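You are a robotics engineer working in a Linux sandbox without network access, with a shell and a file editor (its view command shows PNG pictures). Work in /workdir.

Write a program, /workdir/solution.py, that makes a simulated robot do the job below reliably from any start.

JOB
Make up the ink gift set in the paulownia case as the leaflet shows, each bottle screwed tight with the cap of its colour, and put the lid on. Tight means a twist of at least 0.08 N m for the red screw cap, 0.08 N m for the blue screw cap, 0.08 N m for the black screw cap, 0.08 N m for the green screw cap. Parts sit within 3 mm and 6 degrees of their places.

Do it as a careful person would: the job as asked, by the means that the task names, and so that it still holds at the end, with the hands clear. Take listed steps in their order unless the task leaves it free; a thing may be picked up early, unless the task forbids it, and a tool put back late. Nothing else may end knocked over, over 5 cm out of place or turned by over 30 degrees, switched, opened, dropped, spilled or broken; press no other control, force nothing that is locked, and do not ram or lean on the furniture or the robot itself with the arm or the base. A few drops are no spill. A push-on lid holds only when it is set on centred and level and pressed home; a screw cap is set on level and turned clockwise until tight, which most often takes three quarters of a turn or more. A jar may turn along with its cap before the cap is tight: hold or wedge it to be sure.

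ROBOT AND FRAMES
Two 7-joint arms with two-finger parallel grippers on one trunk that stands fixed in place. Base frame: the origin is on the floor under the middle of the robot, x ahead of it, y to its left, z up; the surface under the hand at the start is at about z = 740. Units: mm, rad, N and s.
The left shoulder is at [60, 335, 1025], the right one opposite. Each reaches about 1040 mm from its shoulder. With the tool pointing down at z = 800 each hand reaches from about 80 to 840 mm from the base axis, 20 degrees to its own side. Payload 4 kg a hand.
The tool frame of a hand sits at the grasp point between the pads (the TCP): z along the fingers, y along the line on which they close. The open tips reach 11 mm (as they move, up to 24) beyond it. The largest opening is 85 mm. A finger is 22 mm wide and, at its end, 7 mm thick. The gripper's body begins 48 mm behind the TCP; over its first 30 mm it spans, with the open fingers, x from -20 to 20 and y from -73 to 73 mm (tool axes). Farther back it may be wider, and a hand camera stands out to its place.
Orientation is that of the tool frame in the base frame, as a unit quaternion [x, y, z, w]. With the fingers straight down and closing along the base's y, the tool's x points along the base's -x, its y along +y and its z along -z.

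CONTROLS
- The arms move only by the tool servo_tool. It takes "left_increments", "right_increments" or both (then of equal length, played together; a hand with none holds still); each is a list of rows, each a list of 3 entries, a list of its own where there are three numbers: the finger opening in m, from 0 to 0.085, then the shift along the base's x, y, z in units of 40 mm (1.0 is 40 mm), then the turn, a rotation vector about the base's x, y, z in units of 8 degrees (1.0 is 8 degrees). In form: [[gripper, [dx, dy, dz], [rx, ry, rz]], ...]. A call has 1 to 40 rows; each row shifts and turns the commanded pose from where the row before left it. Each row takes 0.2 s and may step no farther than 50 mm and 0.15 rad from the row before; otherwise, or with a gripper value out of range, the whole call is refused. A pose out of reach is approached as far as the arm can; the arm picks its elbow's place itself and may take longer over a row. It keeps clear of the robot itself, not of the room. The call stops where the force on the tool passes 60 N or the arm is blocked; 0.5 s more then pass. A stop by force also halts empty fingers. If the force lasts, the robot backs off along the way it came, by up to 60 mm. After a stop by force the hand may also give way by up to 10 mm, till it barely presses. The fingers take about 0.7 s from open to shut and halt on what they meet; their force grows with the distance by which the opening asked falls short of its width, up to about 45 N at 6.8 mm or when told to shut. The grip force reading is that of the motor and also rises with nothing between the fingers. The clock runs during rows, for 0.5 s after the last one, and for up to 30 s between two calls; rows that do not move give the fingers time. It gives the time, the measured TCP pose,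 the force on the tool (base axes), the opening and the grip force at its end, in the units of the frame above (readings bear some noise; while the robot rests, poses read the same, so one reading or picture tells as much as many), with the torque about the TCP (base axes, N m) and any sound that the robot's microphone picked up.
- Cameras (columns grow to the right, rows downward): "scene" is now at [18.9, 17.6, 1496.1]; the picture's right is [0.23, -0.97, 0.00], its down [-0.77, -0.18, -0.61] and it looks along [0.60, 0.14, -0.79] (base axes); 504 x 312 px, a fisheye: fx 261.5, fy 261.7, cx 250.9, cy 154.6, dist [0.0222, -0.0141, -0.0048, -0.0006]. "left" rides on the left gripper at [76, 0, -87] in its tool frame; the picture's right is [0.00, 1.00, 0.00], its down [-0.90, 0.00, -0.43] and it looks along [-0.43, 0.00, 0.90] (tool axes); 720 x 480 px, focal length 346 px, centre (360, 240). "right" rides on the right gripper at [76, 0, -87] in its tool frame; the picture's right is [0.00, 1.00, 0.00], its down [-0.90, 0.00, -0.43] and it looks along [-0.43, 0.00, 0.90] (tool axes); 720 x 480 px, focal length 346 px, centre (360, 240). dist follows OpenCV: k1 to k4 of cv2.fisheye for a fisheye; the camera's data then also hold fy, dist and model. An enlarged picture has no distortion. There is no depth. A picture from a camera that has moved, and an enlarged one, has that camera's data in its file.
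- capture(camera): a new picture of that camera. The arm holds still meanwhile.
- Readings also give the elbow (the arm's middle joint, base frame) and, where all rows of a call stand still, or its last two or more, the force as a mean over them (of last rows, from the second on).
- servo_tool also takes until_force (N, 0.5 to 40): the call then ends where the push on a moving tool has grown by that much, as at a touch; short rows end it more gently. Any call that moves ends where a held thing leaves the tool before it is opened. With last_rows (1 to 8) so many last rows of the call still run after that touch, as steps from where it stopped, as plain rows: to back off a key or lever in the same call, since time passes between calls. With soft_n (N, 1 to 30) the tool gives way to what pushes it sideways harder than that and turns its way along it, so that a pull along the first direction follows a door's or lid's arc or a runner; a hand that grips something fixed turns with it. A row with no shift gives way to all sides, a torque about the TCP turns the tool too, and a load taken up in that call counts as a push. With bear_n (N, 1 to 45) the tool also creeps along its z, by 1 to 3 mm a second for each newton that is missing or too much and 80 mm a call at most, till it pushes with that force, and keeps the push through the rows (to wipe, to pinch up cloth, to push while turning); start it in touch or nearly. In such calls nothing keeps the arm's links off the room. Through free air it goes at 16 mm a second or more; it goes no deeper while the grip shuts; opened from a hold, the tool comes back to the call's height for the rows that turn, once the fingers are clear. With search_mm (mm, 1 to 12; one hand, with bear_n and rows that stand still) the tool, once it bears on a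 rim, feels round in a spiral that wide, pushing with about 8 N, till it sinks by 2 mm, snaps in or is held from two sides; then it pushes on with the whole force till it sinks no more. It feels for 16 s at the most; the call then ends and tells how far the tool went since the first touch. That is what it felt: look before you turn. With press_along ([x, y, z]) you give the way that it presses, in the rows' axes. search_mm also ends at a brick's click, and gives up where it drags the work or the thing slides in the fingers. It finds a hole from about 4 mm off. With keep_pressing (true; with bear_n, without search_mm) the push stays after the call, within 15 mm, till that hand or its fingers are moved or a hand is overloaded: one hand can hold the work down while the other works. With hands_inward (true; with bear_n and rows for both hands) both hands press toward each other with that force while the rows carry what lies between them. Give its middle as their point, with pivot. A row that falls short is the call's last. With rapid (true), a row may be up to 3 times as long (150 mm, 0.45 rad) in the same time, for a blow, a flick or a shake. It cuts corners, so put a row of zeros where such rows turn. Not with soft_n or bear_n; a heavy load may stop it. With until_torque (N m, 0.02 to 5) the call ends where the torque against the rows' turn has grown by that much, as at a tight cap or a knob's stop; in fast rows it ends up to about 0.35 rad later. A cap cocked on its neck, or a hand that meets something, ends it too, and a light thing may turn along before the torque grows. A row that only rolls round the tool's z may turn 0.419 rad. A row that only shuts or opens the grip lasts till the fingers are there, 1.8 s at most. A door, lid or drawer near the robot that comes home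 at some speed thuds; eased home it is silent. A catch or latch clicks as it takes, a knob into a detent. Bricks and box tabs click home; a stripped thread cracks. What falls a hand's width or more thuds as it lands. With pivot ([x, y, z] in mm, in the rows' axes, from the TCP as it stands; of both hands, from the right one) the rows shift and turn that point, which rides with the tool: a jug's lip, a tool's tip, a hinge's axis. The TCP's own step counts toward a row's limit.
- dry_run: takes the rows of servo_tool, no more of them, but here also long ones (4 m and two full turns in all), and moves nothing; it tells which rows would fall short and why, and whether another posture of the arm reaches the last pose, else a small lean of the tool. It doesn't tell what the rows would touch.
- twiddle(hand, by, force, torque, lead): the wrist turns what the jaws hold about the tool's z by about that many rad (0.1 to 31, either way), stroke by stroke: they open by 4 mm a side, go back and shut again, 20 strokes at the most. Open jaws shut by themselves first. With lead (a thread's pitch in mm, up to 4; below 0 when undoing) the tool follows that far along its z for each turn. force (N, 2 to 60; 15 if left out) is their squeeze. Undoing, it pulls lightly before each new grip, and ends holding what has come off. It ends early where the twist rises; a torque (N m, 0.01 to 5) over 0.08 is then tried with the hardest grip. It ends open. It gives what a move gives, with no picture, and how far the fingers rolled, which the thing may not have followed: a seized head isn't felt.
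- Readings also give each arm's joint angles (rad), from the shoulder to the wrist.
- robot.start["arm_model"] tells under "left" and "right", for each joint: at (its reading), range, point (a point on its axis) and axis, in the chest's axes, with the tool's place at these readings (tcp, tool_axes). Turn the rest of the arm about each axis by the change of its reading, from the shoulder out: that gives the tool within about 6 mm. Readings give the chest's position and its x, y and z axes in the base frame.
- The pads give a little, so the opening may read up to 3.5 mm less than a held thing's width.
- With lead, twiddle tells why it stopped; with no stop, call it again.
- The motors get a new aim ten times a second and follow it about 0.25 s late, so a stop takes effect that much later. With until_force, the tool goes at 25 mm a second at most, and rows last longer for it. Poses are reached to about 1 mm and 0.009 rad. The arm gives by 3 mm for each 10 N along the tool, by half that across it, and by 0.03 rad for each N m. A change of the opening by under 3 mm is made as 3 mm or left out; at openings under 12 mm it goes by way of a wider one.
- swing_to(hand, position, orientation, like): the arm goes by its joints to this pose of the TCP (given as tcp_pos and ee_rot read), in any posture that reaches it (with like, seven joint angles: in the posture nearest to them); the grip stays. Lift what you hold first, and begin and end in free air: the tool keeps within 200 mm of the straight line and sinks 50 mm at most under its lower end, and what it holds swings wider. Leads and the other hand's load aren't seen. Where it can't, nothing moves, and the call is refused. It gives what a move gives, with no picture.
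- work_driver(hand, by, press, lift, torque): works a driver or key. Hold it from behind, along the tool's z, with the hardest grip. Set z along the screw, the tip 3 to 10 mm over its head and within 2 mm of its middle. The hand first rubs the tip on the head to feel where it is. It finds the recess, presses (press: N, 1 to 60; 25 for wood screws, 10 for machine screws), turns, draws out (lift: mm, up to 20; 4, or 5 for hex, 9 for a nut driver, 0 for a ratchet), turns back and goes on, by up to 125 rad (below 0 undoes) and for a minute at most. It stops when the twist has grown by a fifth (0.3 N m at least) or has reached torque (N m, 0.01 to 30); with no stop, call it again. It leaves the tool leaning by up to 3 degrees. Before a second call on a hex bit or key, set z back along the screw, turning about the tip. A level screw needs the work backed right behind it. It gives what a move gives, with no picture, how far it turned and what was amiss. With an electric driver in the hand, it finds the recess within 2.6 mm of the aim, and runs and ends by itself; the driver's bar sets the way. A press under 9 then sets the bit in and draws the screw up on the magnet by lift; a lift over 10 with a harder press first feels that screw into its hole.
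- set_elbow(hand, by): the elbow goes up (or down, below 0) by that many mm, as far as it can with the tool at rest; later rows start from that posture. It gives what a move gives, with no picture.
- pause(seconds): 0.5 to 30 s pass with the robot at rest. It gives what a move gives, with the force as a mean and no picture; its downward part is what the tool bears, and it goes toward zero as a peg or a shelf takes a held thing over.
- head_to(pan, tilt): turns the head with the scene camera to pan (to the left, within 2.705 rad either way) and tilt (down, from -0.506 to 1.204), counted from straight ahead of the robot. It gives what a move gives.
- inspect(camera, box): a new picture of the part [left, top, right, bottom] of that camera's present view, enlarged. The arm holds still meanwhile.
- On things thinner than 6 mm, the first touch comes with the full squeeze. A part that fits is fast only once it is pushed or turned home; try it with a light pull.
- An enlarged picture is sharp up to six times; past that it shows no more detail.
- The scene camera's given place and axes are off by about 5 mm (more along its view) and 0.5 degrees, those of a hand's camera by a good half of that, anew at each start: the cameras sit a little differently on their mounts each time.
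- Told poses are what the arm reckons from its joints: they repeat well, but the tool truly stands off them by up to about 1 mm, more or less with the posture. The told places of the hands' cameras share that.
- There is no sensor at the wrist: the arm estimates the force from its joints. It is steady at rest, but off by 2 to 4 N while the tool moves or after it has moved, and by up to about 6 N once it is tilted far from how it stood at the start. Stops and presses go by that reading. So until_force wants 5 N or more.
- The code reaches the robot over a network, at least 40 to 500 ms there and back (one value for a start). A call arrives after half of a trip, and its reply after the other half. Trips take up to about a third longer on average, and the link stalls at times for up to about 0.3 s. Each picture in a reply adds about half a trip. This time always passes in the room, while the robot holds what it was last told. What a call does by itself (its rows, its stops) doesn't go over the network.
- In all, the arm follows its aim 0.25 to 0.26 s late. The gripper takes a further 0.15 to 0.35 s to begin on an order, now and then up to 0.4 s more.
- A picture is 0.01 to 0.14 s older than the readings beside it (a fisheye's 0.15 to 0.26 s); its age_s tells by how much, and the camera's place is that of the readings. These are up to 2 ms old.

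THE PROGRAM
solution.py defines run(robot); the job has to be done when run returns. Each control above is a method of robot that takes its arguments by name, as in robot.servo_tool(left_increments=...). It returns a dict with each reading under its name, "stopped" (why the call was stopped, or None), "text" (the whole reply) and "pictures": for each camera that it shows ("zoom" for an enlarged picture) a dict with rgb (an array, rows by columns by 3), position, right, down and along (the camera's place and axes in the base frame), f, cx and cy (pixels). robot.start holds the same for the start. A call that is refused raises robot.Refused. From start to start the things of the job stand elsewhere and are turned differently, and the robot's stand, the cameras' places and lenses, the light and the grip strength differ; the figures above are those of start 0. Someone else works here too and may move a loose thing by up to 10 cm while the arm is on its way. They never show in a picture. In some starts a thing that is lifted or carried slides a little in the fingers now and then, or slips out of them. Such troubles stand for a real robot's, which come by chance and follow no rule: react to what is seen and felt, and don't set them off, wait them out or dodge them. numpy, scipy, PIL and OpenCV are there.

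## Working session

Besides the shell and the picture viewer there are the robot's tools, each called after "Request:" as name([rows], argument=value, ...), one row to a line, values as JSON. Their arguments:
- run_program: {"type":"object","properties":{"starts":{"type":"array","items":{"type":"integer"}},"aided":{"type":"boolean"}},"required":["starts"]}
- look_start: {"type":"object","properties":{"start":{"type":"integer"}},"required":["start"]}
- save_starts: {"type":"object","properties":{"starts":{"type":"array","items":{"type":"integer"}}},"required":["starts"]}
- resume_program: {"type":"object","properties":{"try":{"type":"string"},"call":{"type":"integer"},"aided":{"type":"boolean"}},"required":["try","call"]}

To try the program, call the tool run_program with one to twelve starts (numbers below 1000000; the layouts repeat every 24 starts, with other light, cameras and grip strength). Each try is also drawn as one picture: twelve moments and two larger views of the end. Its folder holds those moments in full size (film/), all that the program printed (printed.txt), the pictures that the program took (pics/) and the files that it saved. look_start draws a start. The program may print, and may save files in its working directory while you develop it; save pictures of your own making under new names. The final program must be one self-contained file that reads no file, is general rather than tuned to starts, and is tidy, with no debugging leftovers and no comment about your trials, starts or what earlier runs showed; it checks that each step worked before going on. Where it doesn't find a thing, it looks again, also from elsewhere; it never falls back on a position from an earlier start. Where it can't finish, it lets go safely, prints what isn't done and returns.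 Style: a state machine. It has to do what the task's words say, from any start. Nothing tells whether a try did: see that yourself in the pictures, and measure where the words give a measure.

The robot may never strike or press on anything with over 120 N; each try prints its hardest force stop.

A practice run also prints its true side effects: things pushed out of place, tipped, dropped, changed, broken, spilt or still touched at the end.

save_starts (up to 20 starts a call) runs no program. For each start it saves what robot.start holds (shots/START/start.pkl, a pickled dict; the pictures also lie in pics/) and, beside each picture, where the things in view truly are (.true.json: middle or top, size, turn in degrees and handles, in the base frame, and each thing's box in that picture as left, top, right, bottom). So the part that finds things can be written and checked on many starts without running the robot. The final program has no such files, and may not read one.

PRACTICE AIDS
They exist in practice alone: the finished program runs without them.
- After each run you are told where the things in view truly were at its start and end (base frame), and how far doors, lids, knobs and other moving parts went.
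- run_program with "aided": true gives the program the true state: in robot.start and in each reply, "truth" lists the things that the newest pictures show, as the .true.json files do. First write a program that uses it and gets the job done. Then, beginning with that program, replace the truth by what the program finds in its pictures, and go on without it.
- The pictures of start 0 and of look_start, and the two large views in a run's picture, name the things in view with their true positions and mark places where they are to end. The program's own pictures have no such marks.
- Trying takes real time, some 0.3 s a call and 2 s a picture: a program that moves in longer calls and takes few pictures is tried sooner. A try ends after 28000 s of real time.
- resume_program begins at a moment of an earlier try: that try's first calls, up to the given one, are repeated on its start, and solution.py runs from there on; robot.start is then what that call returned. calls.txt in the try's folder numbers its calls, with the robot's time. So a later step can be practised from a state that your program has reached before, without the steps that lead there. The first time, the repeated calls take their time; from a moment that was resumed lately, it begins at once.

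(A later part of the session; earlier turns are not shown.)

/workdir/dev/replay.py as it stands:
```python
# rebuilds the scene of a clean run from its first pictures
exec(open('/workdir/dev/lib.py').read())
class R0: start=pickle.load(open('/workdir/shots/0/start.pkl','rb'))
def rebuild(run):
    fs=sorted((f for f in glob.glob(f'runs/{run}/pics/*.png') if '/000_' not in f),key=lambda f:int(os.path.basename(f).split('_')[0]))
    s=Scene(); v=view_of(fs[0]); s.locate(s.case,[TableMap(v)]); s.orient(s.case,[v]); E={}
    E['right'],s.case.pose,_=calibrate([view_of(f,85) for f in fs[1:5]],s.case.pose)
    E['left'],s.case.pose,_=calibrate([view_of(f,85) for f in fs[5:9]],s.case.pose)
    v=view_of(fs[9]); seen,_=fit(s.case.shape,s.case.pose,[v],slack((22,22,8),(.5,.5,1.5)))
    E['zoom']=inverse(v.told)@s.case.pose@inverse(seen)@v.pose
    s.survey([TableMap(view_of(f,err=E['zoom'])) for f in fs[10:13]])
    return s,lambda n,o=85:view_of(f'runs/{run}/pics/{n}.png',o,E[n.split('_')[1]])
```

Request:
run_program(starts=[96,97,98,99,100,101,102,103,104,105,106,107])

```text
start 96: the program ran to its end; ended at 2044 s after 1236 calls; force stops 0; side effects: none; picture: runs/041_start96/film.png
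truly, at the start (base frame, mm): long divider middle [711.0, 288.0, 763.0], turned -97.0 degrees; short divider middle [677.0, 383.0, 763.0], turned -7.0 degrees; short divider middle [670.0, 323.0, 763.0], turned -7.0 degrees; short divider middle [664.0, 264.0, 763.0], turned -7.0 degrees; short divider middle [657.0, 204.0, 763.0], turned -7.0 degrees; square red ink bottle middle [543.0, 312.0, 765.0], turned -92.0 degrees; square blue ink bottle middle [396.0, -108.0, 765.0], turned 178.0 degrees; square black ink bottle middle [660.0, 82.0, 765.0], turned 67.0 degrees; square green ink bottle middle [418.0, 340.0, 765.0], turned -108.0 degrees; porcelain rinse cup middle [408.0, -222.0, 764.0], turned 169.0 degrees; flocked pen bed middle [558.0, -406.0, 752.0], turned -138.0 degrees; gift glass pen middle [701.0, -34.0, 757.0], turned -127.0 degrees; paulownia case lid middle [835.0, -385.0, 766.0], turned 68.0 degrees; red screw cap middle [369.0, -385.0, 748.0], turned -126.0 degrees; blue screw cap middle [439.0, 87.0, 748.0], turned -161.0 degrees; black screw cap middle [678.0, -159.0, 748.0], turned 72.0 degrees
truly, at the end (base frame, mm): paulownia case lid middle [553.0, -53.0, 794.0], turned -89.0 degrees
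The gift set is made up.

start 97: the program ran to its end; ended at 2145 s after 1230 calls; force stops 0; side effects: none; picture: runs/041_start97/film.png
truly, at the start (base frame, mm): long divider middle [728.0, 176.0, 763.0], turned -92.0 degrees; short divider middle [687.0, 268.0, 763.0], turned -2.0 degrees; short divider middle [685.0, 208.0, 763.0], turned -2.0 degrees; short divider middle [683.0, 148.0, 763.0], turned -2.0 degrees; short divider middle [682.0, 88.0, 763.0], turned -2.0 degrees; square red ink bottle middle [509.0, 182.0, 765.0], turned 111.0 degrees; square blue ink bottle middle [573.0, 325.0, 765.0], turned 19.0 degrees; square black ink bottle middle [433.0, 422.0, 765.0], turned -115.0 degrees; square green ink bottle middle [692.0, 401.0, 765.0], turned 130.0 degrees; porcelain rinse cup middle [369.0, -119.0, 764.0], turned -15.0 degrees; flocked pen bed middle [581.0, -364.0, 752.0], turned -88.0 degrees; gift glass pen middle [680.0, -150.0, 757.0], turned -79.0 degrees; paulownia case lid middle [728.0, -389.0, 766.0], turned -70.0 degrees; red screw cap middle [428.0, -61.0, 748.0], turned -61.0 degrees; blue screw cap middle [465.0, -275.0, 748.0], turned -73.0 degrees; black screw cap middle [474.0, -418.0, 748.0], turned 140.0 degrees
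truly, at the end (base frame, mm): long divider middle [560.0, -50.0, 760.0], turned -91.0 degrees; short divider middle [536.0, 24.0, 760.0], turned -1.0 degrees; short divider middle [536.0, -25.0, 760.0], turned -1.0 degrees; short divider middle [535.0, -74.0, 760.0], turned 0.0 degrees; short divider middle [534.0, -123.0, 760.0], turned -1.0 degrees; square red ink bottle middle [537.0, 48.0, 770.0], turned -93.0 degrees; square blue ink bottle middle [536.0, -1.0, 770.0], turned -93.0 degrees; square black ink bottle middle [535.0, -49.0, 770.0], turned -92.0 degrees; square green ink bottle middle [534.0, -98.0, 770.0], turned -91.0 degrees; porcelain rinse cup middle [534.0, -148.0, 769.0], turned 165.0 degrees; flocked pen bed middle [580.0, -50.0, 757.0], turned -91.0 degrees; gift glass pen middle [579.0, -49.0, 767.0], turned -91.0 degrees; paulownia case lid middle [555.0, -50.0, 794.0], turned -91.0 degrees; red screw cap middle [537.0, 48.0, 791.0], turned 117.0 degrees; blue screw cap middle [536.0, -1.0, 791.0], turned 135.0 degrees
The short divider 3 slipped out of the fingers during PRESENT.
The blue bottle isn't seen where it was expected.
The gift set is made up.

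start 98: the program ran to its end; ended at 2146 s after 1191 calls; force stops 0; side effects: none; picture: runs/041_start98/film.png
truly, at the start (base frame, mm): long divider middle [683.0, 353.0, 763.0], turned -82.0 degrees; short divider middle [627.0, 436.0, 763.0], turned 8.0 degrees; short divider middle [635.0, 376.0, 763.0], turned 8.0 degrees; short divider middle [644.0, 317.0, 763.0], turned 8.0 degrees; short divider middle [652.0, 257.0, 763.0], turned 8.0 degrees; square red ink bottle middle [420.0, -70.0, 765.0], turned 100.0 degrees; square blue ink bottle middle [422.0, 357.0, 765.0], turned 86.0 degrees; square black ink bottle middle [513.0, 544.0, 765.0], turned -130.0 degrees; square green ink bottle middle [525.0, 421.0, 765.0], turned -3.0 degrees; porcelain rinse cup middle [748.0, -45.0, 764.0], turned 109.0 degrees; flocked pen bed middle [432.0, -192.0, 752.0], turned 165.0 degrees; gift glass pen middle [696.0, 86.0, 757.0], turned -96.0 degrees; paulownia case lid middle [770.0, -347.0, 766.0], turned -16.0 degrees; red screw cap middle [381.0, -363.0, 748.0], turned -21.0 degrees; blue screw cap middle [599.0, -121.0, 748.0], turned -126.0 degrees; black screw cap middle [423.0, -273.0, 748.0], turned 47.0 degrees
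truly, at the end (base frame, mm): long divider middle [562.0, 54.0, 760.0], turned -90.0 degrees; short divider middle [537.0, 127.0, 760.0], turned 0.0 degrees; short divider middle [538.0, 79.0, 760.0], turned 1.0 degrees; short divider middle [538.0, 30.0, 760.0], turned 1.0 degrees; short divider middle [538.0, -20.0, 760.0], turned 1.0 degrees; square red ink bottle middle [538.0, 152.0, 770.0], turned -90.0 degrees; square blue ink bottle middle [537.0, 103.0, 770.0], turned -90.0 degrees; square black ink bottle middle [537.0, 54.0, 770.0], turned -90.0 degrees; square green ink bottle middle [539.0, 6.0, 770.0], turned -89.0 degrees; porcelain rinse cup middle [538.0, -44.0, 769.0], turned -72.0 degrees; flocked pen bed middle [582.0, 53.0, 757.0], turned -90.0 degrees; gift glass pen middle [581.0, 54.0, 767.0], turned -90.0 degrees; paulownia case lid middle [557.0, 53.0, 794.0], turned -90.0 degrees; red screw cap middle [538.0, 152.0, 791.0], turned -156.0 degrees; blue screw cap middle [537.0, 103.0, 791.0], turned 99.0 degrees; black screw cap middle [537.0, 54.0, 791.0], turned -103.0 degrees
The gift set is made up.

start 99: the program ran to its end; ended at 1881 s after 1152 calls; force stops 0; side effects: none; picture: runs/041_start99/film.png
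truly, at the start (base frame, mm): long divider middle [801.0, 239.0, 763.0], turned -96.0 degrees; short divider middle [766.0, 333.0, 763.0], turned -6.0 degrees; short divider middle [760.0, 274.0, 763.0], turned -6.0 degrees; short divider middle [754.0, 214.0, 763.0], turned -6.0 degrees; short divider middle [748.0, 154.0, 763.0], turned -6.0 degrees; square red ink bottle middle [403.0, 37.0, 765.0], turned 176.0 degrees; square blue ink bottle middle [555.0, 184.0, 765.0], turned 93.0 degrees; square black ink bottle middle [467.0, 437.0, 765.0], turned 165.0 degrees; square green ink bottle middle [663.0, 166.0, 765.0], turned 16.0 degrees; porcelain rinse cup middle [606.0, -339.0, 764.0], turned -6.0 degrees; flocked pen bed middle [546.0, -518.0, 752.0], turned 156.0 degrees; gift glass pen middle [723.0, 10.0, 757.0], turned -95.0 degrees; paulownia case lid middle [762.0, -345.0, 766.0], turned 95.0 degrees; red screw cap middle [461.0, 11.0, 748.0], turned -52.0 degrees; blue screw cap middle [482.0, -115.0, 748.0], turned -21.0 degrees; black screw cap middle [479.0, -284.0, 748.0], turned -118.0 degrees
truly, at the end (base frame, mm): long divider middle [613.0, -53.0, 760.0], turned -90.0 degrees; short divider middle [588.0, 20.0, 760.0], turned 0.0 degrees; short divider middle [589.0, -28.0, 760.0], turned 0.0 degrees; short divider middle [589.0, -77.0, 760.0], turned 0.0 degrees; short divider middle [588.0, -127.0, 760.0], turned 0.0 degrees; square red ink bottle middle [589.0, 44.0, 770.0], turned -90.0 degrees; square blue ink bottle middle [588.0, -5.0, 770.0], turned -90.0 degrees; square black ink bottle middle [589.0, -53.0, 770.0], turned -90.0 degrees; square green ink bottle middle [589.0, -101.0, 770.0], turned -90.0 degrees; flocked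 pen bed middle [633.0, -54.0, 757.0], turned -90.0 degrees; gift glass pen middle [633.0, -53.0, 767.0], turned -90.0 degrees; paulownia case lid middle [608.0, -54.0, 794.0], turned -90.0 degrees; red screw cap middle [589.0, 44.0, 791.0], turned 127.0 degrees; blue screw cap middle [588.0, -5.0, 791.0], turned 175.0 degrees; black screw cap middle [589.0, -53.0, 791.0], turned 91.0 degrees
The gift set is made up.

start 100: the program ran to its end; ended at 2184 s after 1257 calls; force stops 0; side effects: none; picture: runs/041_start100/film.png
truly, at the start (base frame, mm): long divider middle [737.0, 286.0, 763.0], turned -77.0 degrees; short divider middle [674.0, 364.0, 763.0], turned 13.0 degrees; short divider middle [687.0, 305.0, 763.0], turned 13.0 degrees; short divider middle [700.0, 247.0, 763.0], turned 13.0 degrees; short divider middle [714.0, 188.0, 763.0], turned 13.0 degrees; square red ink bottle middle [413.0, -111.0, 765.0], turned 156.0 degrees; square blue ink bottle middle [301.0, 266.0, 765.0], turned 81.0 degrees; square black ink bottle middle [497.0, 355.0, 765.0], turned 74.0 degrees; square green ink bottle middle [539.0, 505.0, 765.0], turned 30.0 degrees; porcelain rinse cup middle [535.0, -367.0, 764.0], turned 108.0 degrees; flocked pen bed middle [634.0, -455.0, 752.0], turned -3.0 degrees; gift glass pen middle [642.0, -36.0, 757.0], turned -86.0 degrees; paulownia case lid middle [728.0, -346.0, 766.0], turned -2.0 degrees; red screw cap middle [497.0, -286.0, 748.0], turned -9.0 degrees; black screw cap middle [434.0, -494.0, 748.0], turned 148.0 degrees; green screw cap middle [381.0, -216.0, 748.0], turned -62.0 degrees
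truly, at the end (base frame, mm): long divider middle [556.0, -53.0, 760.0], turned -92.0 degrees; short divider middle [532.0, 20.0, 760.0], turned -1.0 degrees; short divider middle [532.0, -28.0, 760.0], turned -1.0 degrees; short divider middle [530.0, -77.0, 760.0], turned -1.0 degrees; short divider middle [528.0, -126.0, 760.0], turned -1.0 degrees; square red ink bottle middle [534.0, 45.0, 770.0], turned -92.0 degrees; square blue ink bottle middle [533.0, -4.0, 770.0], turned -91.0 degrees; square black ink bottle middle [531.0, -52.0, 770.0], turned -90.0 degrees; square green ink bottle middle [530.0, -101.0, 770.0], turned -91.0 degrees; flocked pen bed middle [575.0, -54.0, 757.0], turned -92.0 degrees; gift glass pen middle [577.0, -54.0, 767.0], turned -91.0 degrees; paulownia case lid middle [551.0, -54.0, 794.0], turned -92.0 degrees; red screw cap middle [534.0, 45.0, 791.0], turned -160.0 degrees; blue screw cap middle [533.0, -4.0, 791.0], turned -154.0 degrees; green screw cap middle [530.0, -101.0, 791.0], turned 133.0 degrees
The short divider 1 slipped out of the fingers during PRESENT.
The black bottle slipped out of the fingers during PRESENT.
The gift set is made up.

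start 101: the program ran to its end; ended at 2259 s after 1256 calls; force stops 0; side effects: none; picture: runs/041_start101/film.png
truly, at the start (base frame, mm): long divider middle [714.0, 395.0, 763.0], turned -95.0 degrees; short divider middle [678.0, 489.0, 763.0], turned -5.0 degrees; short divider middle [672.0, 429.0, 763.0], turned -5.0 degrees; short divider middle [667.0, 369.0, 763.0], turned -5.0 degrees; short divider middle [662.0, 309.0, 763.0], turned -5.0 degrees; square red ink bottle middle [439.0, 92.0, 765.0], turned 157.0 degrees; square blue ink bottle middle [759.0, 73.0, 765.0], turned -60.0 degrees; square black ink bottle middle [564.0, 325.0, 765.0], turned -66.0 degrees; square green ink bottle middle [526.0, 411.0, 765.0], turned -169.0 degrees; porcelain rinse cup middle [304.0, 18.0, 764.0], turned -47.0 degrees; flocked pen bed middle [442.0, -216.0, 752.0], turned -151.0 degrees; gift glass pen middle [682.0, 69.0, 757.0], turned -88.0 degrees; paulownia case lid middle [778.0, -240.0, 766.0], turned -15.0 degrees; red screw cap middle [440.0, -371.0, 748.0], turned 154.0 degrees; blue screw cap middle [690.0, -66.0, 748.0], turned -81.0 degrees; black screw cap middle [559.0, -83.0, 748.0], turned 85.0 degrees
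truly, at the end (base frame, mm): long divider middle [572.0, 106.0, 760.0], turned -91.0 degrees; short divider middle [549.0, 179.0, 760.0], turned -1.0 degrees; short divider middle [549.0, 131.0, 760.0], turned -1.0 degrees; short divider middle [548.0, 82.0, 760.0], turned -1.0 degrees; short divider middle [546.0, 32.0, 760.0], turned 0.0 degrees; square red ink bottle middle [549.0, 204.0, 770.0], turned -90.0 degrees; square blue ink bottle middle [548.0, 155.0, 770.0], turned -91.0 degrees; square black ink bottle middle [548.0, 106.0, 770.0], turned -92.0 degrees; square green ink bottle middle [546.0, 58.0, 770.0], turned -91.0 degrees; porcelain rinse cup middle [546.0, 8.0, 769.0], turned 149.0 degrees; flocked pen bed middle [593.0, 105.0, 757.0], turned -91.0 degrees; gift glass pen middle [593.0, 105.0, 767.0], turned -90.0 degrees; paulownia case lid middle [567.0, 105.0, 794.0], turned -91.0 degrees; red screw cap middle [549.0, 204.0, 791.0], turned -28.0 degrees; blue screw cap middle [548.0, 155.0, 791.0], turned 113.0 degrees; black screw cap middle [548.0, 106.0, 791.0], turned -50.0 degrees
The green bottle isn't seen where it was expected.
The red cap isn't seen where it was expected.
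The gift set is made up.

start 102: the program ran to its end; ended at 2176 s after 1224 calls; force stops 0; side effects: none; picture: runs/041_start102/film.png
truly, at the start (base frame, mm): long divider middle [760.0, 425.0, 763.0], turned -89.0 degrees; short divider middle [715.0, 515.0, 763.0], turned 1.0 degrees; short divider middle [717.0, 395.0, 763.0], turned 1.0 degrees; short divider middle [717.0, 335.0, 763.0], turned 1.0 degrees; square red ink bottle middle [415.0, 398.0, 765.0], turned 134.0 degrees; square blue ink bottle middle [599.0, 307.0, 765.0], turned -180.0 degrees; square black ink bottle middle [408.0, 305.0, 765.0], turned -163.0 degrees; square green ink bottle middle [523.0, 320.0, 765.0], turned 48.0 degrees; porcelain rinse cup middle [677.0, -75.0, 764.0], turned -179.0 degrees; flocked pen bed middle [598.0, -233.0, 752.0], turned 115.0 degrees; gift glass pen middle [672.0, 40.0, 757.0], turned -102.0 degrees; paulownia case lid middle [793.0, -306.0, 766.0], turned -117.0 degrees; red screw cap middle [487.0, -80.0, 748.0], turned -2.0 degrees; blue screw cap middle [741.0, -44.0, 748.0], turned 77.0 degrees; black screw cap middle [381.0, 25.0, 748.0], turned 64.0 degrees; green screw cap middle [423.0, 120.0, 748.0], turned 2.0 degrees
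truly, at the end (base frame, mm): long divider middle [560.0, 103.0, 760.0], turned -91.0 degrees; short divider middle [536.0, 176.0, 760.0], turned -1.0 degrees; short divider middle [535.0, 127.0, 760.0], turned 0.0 degrees; short divider middle [535.0, 78.0, 760.0], turned 0.0 degrees; short divider middle [534.0, 29.0, 760.0], turned 0.0 degrees; square red ink bottle middle [536.0, 200.0, 770.0], turned -91.0 degrees; square blue ink bottle middle [535.0, 152.0, 770.0], turned -90.0 degrees; square black ink bottle middle [535.0, 103.0, 770.0], turned -91.0 degrees; square green ink bottle middle [534.0, 54.0, 770.0], turned -90.0 degrees; porcelain rinse cup middle [534.0, 5.0, 769.0], turned 16.0 degrees; flocked pen bed middle [579.0, 103.0, 757.0], turned -91.0 degrees; gift glass pen middle [580.0, 102.0, 767.0], turned -90.0 degrees; paulownia case lid middle [554.0, 102.0, 794.0], turned -91.0 degrees; red screw cap middle [536.0, 200.0, 791.0], turned 162.0 degrees; blue screw cap middle [535.0, 152.0, 791.0], turned -103.0 degrees; black screw cap middle [535.0, 103.0, 791.0], turned -117.0 degrees
The green bottle isn't seen where it was expected.
The gift set is made up.

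start 103: the program ran to its end; ended at 2033 s after 1255 calls; force stops 0; side effects: none; picture: runs/041_start103/film.png
truly, at the start (base frame, mm): long divider middle [714.0, 371.0, 763.0], turned -94.0 degrees; short divider middle [677.0, 465.0, 763.0], turned -4.0 degrees; short divider middle [672.0, 405.0, 763.0], turned -4.0 degrees; short divider middle [667.0, 345.0, 763.0], turned -4.0 degrees; short divider middle [663.0, 285.0, 763.0], turned -4.0 degrees; square red ink bottle middle [570.0, 281.0, 765.0], turned 180.0 degrees; square blue ink bottle middle [477.0, 372.0, 765.0], turned -67.0 degrees; square black ink bottle middle [793.0, 325.0, 765.0], turned 16.0 degrees; square green ink bottle middle [519.0, 486.0, 765.0], turned 31.0 degrees; porcelain rinse cup middle [579.0, -139.0, 764.0], turned 86.0 degrees; flocked pen bed middle [467.0, -437.0, 752.0], turned -71.0 degrees; gift glass pen middle [672.0, 61.0, 757.0], turned -89.0 degrees; paulownia case lid middle [675.0, -316.0, 766.0], turned -96.0 degrees; red screw cap middle [657.0, -86.0, 748.0], turned -61.0 degrees; blue screw cap middle [741.0, 141.0, 748.0], turned -19.0 degrees; black screw cap middle [774.0, -256.0, 748.0], turned 112.0 degrees
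truly, at the end (base frame, mm): long divider middle [557.0, 50.0, 760.0], turned -90.0 degrees; short divider middle [533.0, 123.0, 760.0], turned 0.0 degrees; short divider middle [533.0, 75.0, 760.0], turned -1.0 degrees; short divider middle [532.0, 26.0, 760.0], turned 0.0 degrees; short divider middle [532.0, -24.0, 760.0], turned 0.0 degrees; square red ink bottle middle [534.0, 147.0, 770.0], turned -91.0 degrees; square blue ink bottle middle [533.0, 99.0, 770.0], turned -90.0 degrees; square black ink bottle middle [533.0, 50.0, 770.0], turned -92.0 degrees; square green ink bottle middle [533.0, 2.0, 770.0], turned -91.0 degrees; porcelain rinse cup middle [532.0, -48.0, 769.0], turned -79.0 degrees; flocked pen bed middle [577.0, 50.0, 757.0], turned -90.0 degrees; gift glass pen middle [577.0, 50.0, 767.0], turned -90.0 degrees; paulownia case lid middle [552.0, 49.0, 794.0], turned -90.0 degrees; red screw cap middle [534.0, 147.0, 791.0], turned 132.0 degrees; blue screw cap middle [533.0, 99.0, 791.0], turned 132.0 degrees; black screw cap middle [533.0, 50.0, 791.0], turned -55.0 degrees
The gift set is made up.

start 104: the program ran to its end; ended at 2154 s after 1221 calls; force stops 0; side effects: none; picture: runs/041_start104/film.png
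truly, at the start (base frame, mm): long divider middle [713.0, 358.0, 763.0], turned -90.0 degrees; short divider middle [669.0, 448.0, 763.0], turned 0.0 degrees; short divider middle [669.0, 388.0, 763.0], turned 0.0 degrees; short divider middle [669.0, 328.0, 763.0], turned 0.0 degrees; short divider middle [669.0, 268.0, 763.0], turned 0.0 degrees; square red ink bottle middle [513.0, 409.0, 765.0], turned -21.0 degrees; square blue ink bottle middle [647.0, 159.0, 765.0], turned 122.0 degrees; square black ink bottle middle [534.0, 239.0, 765.0], turned -59.0 degrees; square green ink bottle middle [514.0, 489.0, 765.0], turned 163.0 degrees; porcelain rinse cup middle [391.0, -98.0, 764.0], turned -63.0 degrees; flocked pen bed middle [562.0, -297.0, 752.0], turned 2.0 degrees; gift glass pen middle [645.0, 13.0, 757.0], turned -80.0 degrees; paulownia case lid middle [842.0, -313.0, 766.0], turned 146.0 degrees; red screw cap middle [475.0, -199.0, 748.0], turned 108.0 degrees; blue screw cap middle [705.0, -76.0, 748.0], turned -115.0 degrees; black screw cap middle [777.0, -54.0, 748.0], turned -53.0 degrees
truly, at the end (base frame, mm): paulownia case lid middle [562.0, 1.0, 794.0], turned -89.0 degrees
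The blue bottle isn't seen where it was expected.
The gift set is made up.

start 105: the program ran to its end; ended at 2110 s after 1263 calls; force stops 0; side effects: none; picture: runs/041_start105/film.png
truly, at the start (base frame, mm): long divider middle [735.0, 384.0, 763.0], turned -92.0 degrees; short divider middle [695.0, 476.0, 763.0], turned -2.0 degrees; short divider middle [693.0, 416.0, 763.0], turned -2.0 degrees; short divider middle [690.0, 356.0, 763.0], turned -2.0 degrees; short divider middle [688.0, 296.0, 763.0], turned -2.0 degrees; square red ink bottle middle [670.0, 199.0, 765.0], turned 38.0 degrees; square blue ink bottle middle [560.0, 394.0, 765.0], turned -8.0 degrees; square black ink bottle middle [554.0, 528.0, 765.0], turned -62.0 degrees; square green ink bottle middle [560.0, 333.0, 765.0], turned -2.0 degrees; porcelain rinse cup middle [754.0, 38.0, 764.0], turned -35.0 degrees; flocked pen bed middle [326.0, -296.0, 752.0], turned 127.0 degrees; gift glass pen middle [667.0, 33.0, 757.0], turned -105.0 degrees; paulownia case lid middle [732.0, -317.0, 766.0], turned -107.0 degrees; red screw cap middle [444.0, -301.0, 748.0], turned 46.0 degrees; blue screw cap middle [686.0, -78.0, 748.0], turned -30.0 degrees; black screw cap middle [453.0, 21.0, 748.0], turned -157.0 degrees
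truly, at the end (base frame, mm): long divider middle [557.0, 101.0, 760.0], turned -90.0 degrees; short divider middle [532.0, 175.0, 760.0], turned -1.0 degrees; short divider middle [532.0, 125.0, 760.0], turned 0.0 degrees; short divider middle [532.0, 77.0, 760.0], turned 0.0 degrees; short divider middle [532.0, 27.0, 760.0], turned 0.0 degrees; square red ink bottle middle [533.0, 199.0, 770.0], turned -89.0 degrees; square blue ink bottle middle [533.0, 150.0, 770.0], turned -92.0 degrees; square black ink bottle middle [532.0, 101.0, 770.0], turned -90.0 degrees; square green ink bottle middle [533.0, 53.0, 770.0], turned -90.0 degrees; porcelain rinse cup middle [532.0, 3.0, 769.0], turned 145.0 degrees; flocked pen bed middle [576.0, 101.0, 757.0], turned -90.0 degrees; gift glass pen middle [576.0, 101.0, 767.0], turned -90.0 degrees; paulownia case lid middle [552.0, 100.0, 794.0], turned -90.0 degrees; red screw cap middle [533.0, 199.0, 791.0], turned -104.0 degrees; blue screw cap middle [533.0, 150.0, 791.0], turned 159.0 degrees; black screw cap middle [532.0, 101.0, 791.0], turned 23.0 degrees
The case isn't seen where it stood.
The lid slipped out of the fingers during PRESENT.
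The gift set is made up.

start 106: the program ran to its end; ended at 1889 s after 1194 calls; force stops 0; side effects: none; picture: runs/041_start106/film.png
truly, at the start (base frame, mm): long divider middle [711.0, 406.0, 763.0], turned -89.0 degrees; short divider middle [665.0, 495.0, 763.0], turned 1.0 degrees; short divider middle [666.0, 435.0, 763.0], turned 1.0 degrees; short divider middle [667.0, 375.0, 763.0], turned 1.0 degrees; short divider middle [668.0, 315.0, 763.0], turned 1.0 degrees; square red ink bottle middle [647.0, 180.0, 765.0], turned -166.0 degrees; square blue ink bottle middle [729.0, 195.0, 765.0], turned 10.0 degrees; square black ink bottle middle [516.0, 408.0, 765.0], turned 81.0 degrees; square green ink bottle middle [382.0, 435.0, 765.0], turned 177.0 degrees; porcelain rinse cup middle [435.0, -16.0, 764.0], turned -102.0 degrees; flocked pen bed middle [499.0, -354.0, 752.0], turned -100.0 degrees; gift glass pen middle [678.0, 70.0, 757.0], turned -125.0 degrees; paulownia case lid middle [781.0, -262.0, 766.0], turned -94.0 degrees; red screw cap middle [601.0, -161.0, 748.0], turned -11.0 degrees; blue screw cap middle [482.0, -175.0, 748.0], turned 107.0 degrees; black screw cap middle [682.0, -49.0, 748.0], turned -3.0 degrees
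truly, at the end (base frame, mm): paulownia case lid middle [550.0, 52.0, 794.0], turned -89.0 degrees
The gift set is made up.

start 107: the program ran to its end; ended at 2006 s after 1180 calls; force stops 0; side effects: none; picture: runs/041_start107/film.png
truly, at the start (base frame, mm): long divider middle [735.0, 372.0, 763.0], turned -101.0 degrees; short divider middle [709.0, 468.0, 763.0], turned -11.0 degrees; short divider middle [697.0, 409.0, 763.0], turned -11.0 degrees; short divider middle [686.0, 351.0, 763.0], turned -11.0 degrees; short divider middle [674.0, 292.0, 763.0], turned -11.0 degrees; square red ink bottle middle [593.0, 568.0, 765.0], turned 50.0 degrees; square blue ink bottle middle [348.0, 193.0, 765.0], turned -140.0 degrees; square black ink bottle middle [842.0, 401.0, 765.0], turned 94.0 degrees; square green ink bottle middle [485.0, 444.0, 765.0], turned 110.0 degrees; porcelain rinse cup middle [493.0, -245.0, 764.0], turned -121.0 degrees; flocked pen bed middle [571.0, -280.0, 752.0], turned -84.0 degrees; gift glass pen middle [677.0, 108.0, 757.0], turned -91.0 degrees; paulownia case lid middle [682.0, -275.0, 766.0], turned 96.0 degrees; red screw cap middle [452.0, -39.0, 748.0], turned 120.0 degrees; blue screw cap middle [507.0, 270.0, 748.0], turned 75.0 degrees; black screw cap middle [491.0, -373.0, 748.0], turned 120.0 degrees
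truly, at the end (base frame, mm): long divider middle [557.0, 100.0, 760.0], turned -91.0 degrees; short divider middle [534.0, 174.0, 760.0], turned -1.0 degrees; short divider middle [533.0, 126.0, 760.0], turned -1.0 degrees; short divider middle [532.0, 77.0, 760.0], turned -1.0 degrees; short divider middle [532.0, 27.0, 760.0], turned -1.0 degrees; square red ink bottle middle [535.0, 198.0, 770.0], turned -91.0 degrees; square blue ink bottle middle [534.0, 150.0, 770.0], turned -90.0 degrees; square black ink bottle middle [533.0, 101.0, 770.0], turned -92.0 degrees; square green ink bottle middle [533.0, 53.0, 770.0], turned -91.0 degrees; flocked pen bed middle [577.0, 100.0, 757.0], turned -91.0 degrees; gift glass pen middle [577.0, 101.0, 767.0], turned -90.0 degrees; paulownia case lid middle [552.0, 100.0, 794.0], turned -91.0 degrees; red screw cap middle [535.0, 198.0, 791.0], turned -61.0 degrees; blue screw cap middle [534.0, 150.0, 791.0], turned 179.0 degrees
The green cap isn't seen where it was expected.
The gift set is made up.
```

```bash
cd /workdir && export OMP_NUM_THREADS=1 OPENBLAS_NUM_THREADS=1 && cat dev/before_lid.py && python3 dev/before_lid.py 041 && python3 dev/t_track.py 041 2>&1 | cut -c1-220 | tail -30; python3 -c "
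from PIL import Image; print(Image.open('view/open_041.png').size)"; grep -h "" runs/041_start*/printed.txt | sort | uniq -c
```

```text
# before_lid.py RUNPREFIX: the last picture that a hand took while checking the open case, for each try
import sys,glob,os,cv2,json,numpy as np
H=[]
for r in sorted(glob.glob(f'/workdir/runs/{sys.argv[1]}*')):
    fs=sorted(glob.glob(r+'/pics/*.png'),key=lambda f:int(os.path.basename(f).split('_')[0]))
    def checking(k):
        j=json.load(open(fs[k][:-4]+'.json')); im=cv2.imread(fs[k]).astype(int)
        wine=((im[...,2]>1.8*im[...,1]+5)&(im[...,0]>im[...,1])).sum()
        return 'zoom' not in fs[k] and 'zoom' in fs[k+1] and abs(j['position'][2]-977)<12 and j['right'][1]<-.98 and wine>2500
    i=next(k for k in range(len(fs)-2,0,-1) if checking(k))
    print(os.path.basename(r),os.path.basename(fs[i]),len(fs)-i,'from the end')
    h=(255*(cv2.imread(fs[i])/255.)**.7).astype(np.uint8)[40:290,0:500].copy()
    cv2.putText(h,r.split('start')[-1],(3,16),0,.6,(0,255,255),2); H.append(h)
while len(H)%3: H.append(H[0]*0)
cv2.imwrite(f'/workdir/view/open_{sys.argv[1]}.png',np.vstack([np.hstack(H[i:i+3]) for i in range(0,len(H),3)]))
041_start100 1270_right.png 14 from the end
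041_start101 1254_left.png 16 from the end
041_start102 1226_right.png 16 from the end
041_start103 1270_right.png 14 from the end
041_start104 1204_right.png 18 from the end
041_start105 1238_right.png 25 from the end
041_start106 1187_right.png 16 from the end
041_start107 1192_right.png 14 from the end
041_start96 1226_right.png 16 from the end
041_start97 1244_right.png 14 from the end
041_start98 1203_left.png 14 from the end
041_start99 1165_right.png 14 from the end
041_start100 432  0.5 -0.5  0.0 -0.5 -0.5  0.0 -0.5 -0.5 -0.5  0.5  0.0  0.5  0.0 -0.5  1.0  1.0  0.5  1.0  0.5  1.5  0.5  2.0  1.0  1.5  0.5  0.0
041_start101 421  0.0  0.5  1.0  0.5  1.0  0.5 -0.5 -0.5  0.5  0.0  0.0  0.0  0.0  1.0  0.5  1.0  1.0  0.5  1.0 -0.5 -0.5 -1.0 -0.0  0.0 -0.0
041_start102 444  0.0  0.0  0.5  0.0  0.5 -0.5 -0.5 -0.5  0.0  0.0 -0.5  0.0  0.0  0.0  1.0 -0.5  0.5  0.5  1.0  0.0  1.0  0.0  0.5  0.5  0.5
041_start103 415 -0.0 -0.0 -0.5 -0.5 -0.0  0.5 -0.0 -0.0 -0.5 -0.5 -0.5 -1.0 -0.5  0.5 -0.0 -0.5 -0.5  0.5 -0.5 -0.0 -0.5 -0.5 -0.5  0.5 -0.5
041_start104 428  0.0  0.0  0.5  0.0  0.5  0.0  0.0  1.0  1.0  0.5 -0.5  0.5  0.0  0.0  1.0  0.5  1.0  1.5  1.0  1.0  1.0  0.5  1.0  0.5  1.0
041_start105 426 -0.5  0.0  0.5 -0.0  0.5 -0.5  0.0 -0.5  0.5  0.5  0.5  0.5  0.5  0.0 -0.0  0.5  1.0  0.5 -0.5 -0.5  0.5  0.5  0.5  0.5  0.5
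041_start106 410 -0.5 -0.5 -1.0 -1.5 -1.0 -0.5 -0.5 -0.5 -0.5 -0.5  0.0 -0.5 -1.0  0.0 -0.5 -1.0 -1.0 -0.5 -1.0 -1.0 -1.0  0.0 -1.0 -1.0 -2.0
041_start107 431 -0.5 -0.0 -0.5 -1.0 -1.0 -0.5 -0.5 -0.5 -0.0 -0.0 -0.5 -0.0  0.5 -0.0 -0.0 -0.0 -0.0 -0.0 -0.0 -1.0 -0.5 -0.5 -0.0 -0.0 -0.0
041_start96 420 -0.5 -1.0 -0.5 -1.5 -0.5 -0.5 -1.0 -1.0 -1.0 -1.5 -1.5 -1.5 -1.5 -1.5 -0.5 -0.5 -0.5 -0.5  0.5 -1.0 -1.0 -1.0 -0.0 -1.0 -1.0
041_start97 470 -0.0 -1.0 -0.5 -1.0 -0.0 -0.0 -0.0  0.5  1.0 -0.5 -0.0 -0.5 -1.5 -0.5 -0.5  0.0 -0.0 -0.0 -0.0 -0.0 -0.0 -0.5 -0.5 -0.5 -0.5
041_start98 406  0.5  0.5 -0.0 -0.0 -0.0  0.5  0.5  0.5  0.5  0.5  0.5 -0.0  0.5  0.5  0.5  1.0  1.0  1.0  0.5  1.0  0.5 -0.0 -0.0 -0.0 -0.0
041_start99 420  0.0 -0.0 -0.0 -0.0 -0.0  0.5 -0.0  0.5 -0.0  1.0 -0.0 -0.0  0.5  0.5  0.5 -0.5 -0.0 -0.5 -0.5 -1.0 -0.0 -0.0 -0.0  0.5 -0.5
(1500, 1000)
      1 The black bottle slipped out of the fingers during PRESENT.
      2 The blue bottle isn't seen where it was expected.
      1 The case isn't seen where it stood.
     12 The gift set is made up.
      2 The green bottle isn't seen where it was expected.
      1 The green cap isn't seen where it was expected.
      1 The lid slipped out of the fingers during PRESENT.
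      1 The red cap isn't seen where it was expected.
      1 The short divider 1 slipped out of the fingers during PRESENT.
      1 The short divider 3 slipped out of the fingers during PRESENT.
```

View /workdir/view/open_041.png

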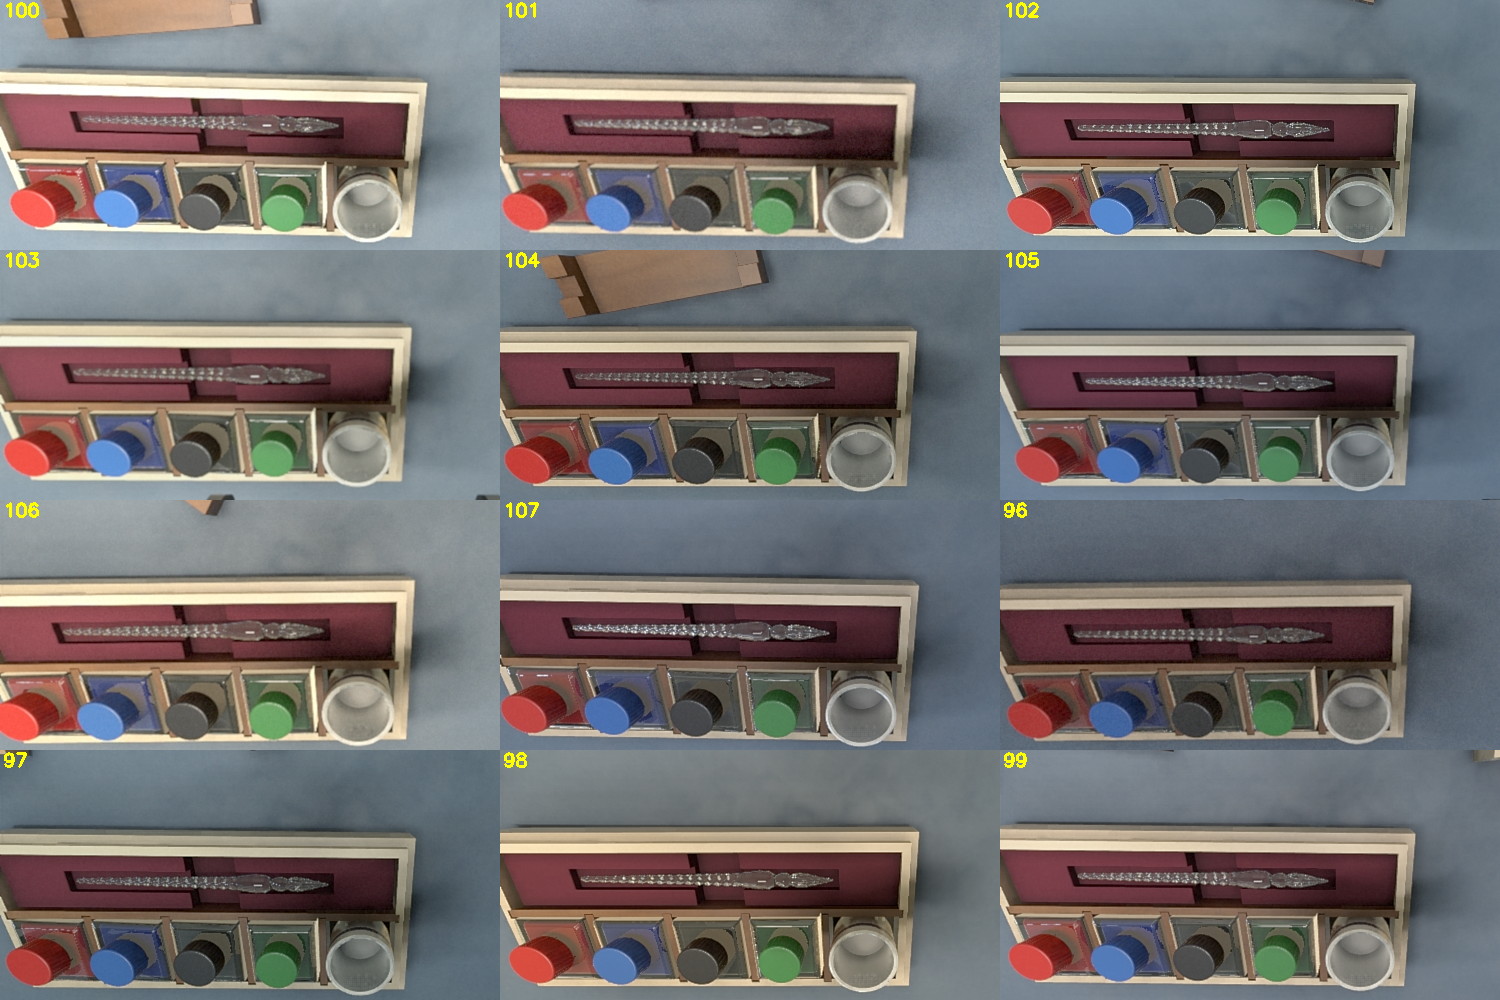

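View /workdir/runs/041_start105/film.png

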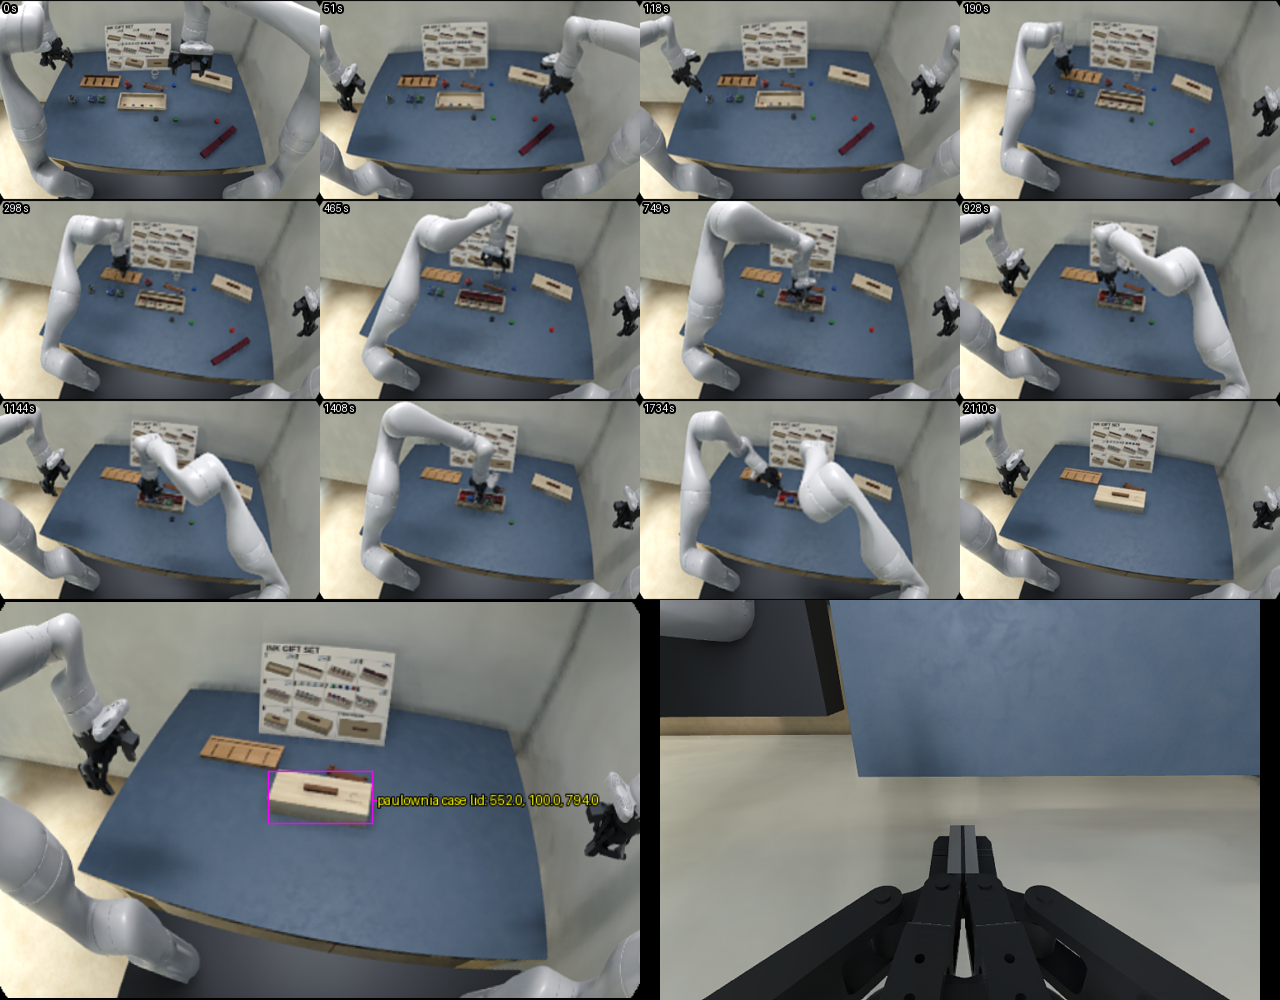

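```bash
cd /workdir && cmp solution.py runs/041_start105/solution.py && echo "solution.py is the version that ran"; grep -n -i -E "trace|truth|pickle|open\(|imwrite|\.save|start [0-9]|trial run|debug" solution.py; sed -n 1,32p solution.py
```

```text
solution.py is the version that ran
"""Makes up the ink gift set in its paulownia case.

The parts go in as the leaflet lists them: the long divider, the four short ones, the pen bed, the pen,
the bottles with their labels to the front, their caps, the cup and the lid. Each part is found by its
colour, measured by its edges, measured again in the fingers against the case, felt into its place
and checked there. What slips or is moved is looked for and taken anew. `Job` is the state machine.

Lengths are in mm, angles in rad; poses are 4 x 4 matrices, in the base frame unless said otherwise.
"""

import collections
import contextlib
import dataclasses
import enum
import functools
import itertools

import cv2
import numpy as np
from scipy.spatial import ConvexHull, cKDTree
from scipy.spatial.transform import Rotation

UP = np.array([0.0, 0.0, 1.0])
DEG = np.pi / 180


# ---------------------------------------------------------------- geometry

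def frame(position=(0, 0, 0), rotvec=(0, 0, 0)):
    """A 4 x 4 pose from a position and a rotation vector."""
    pose = np.eye(4)
    pose[:3, :3] = Rotation.from_rotvec(rotvec).as_matrix()
```

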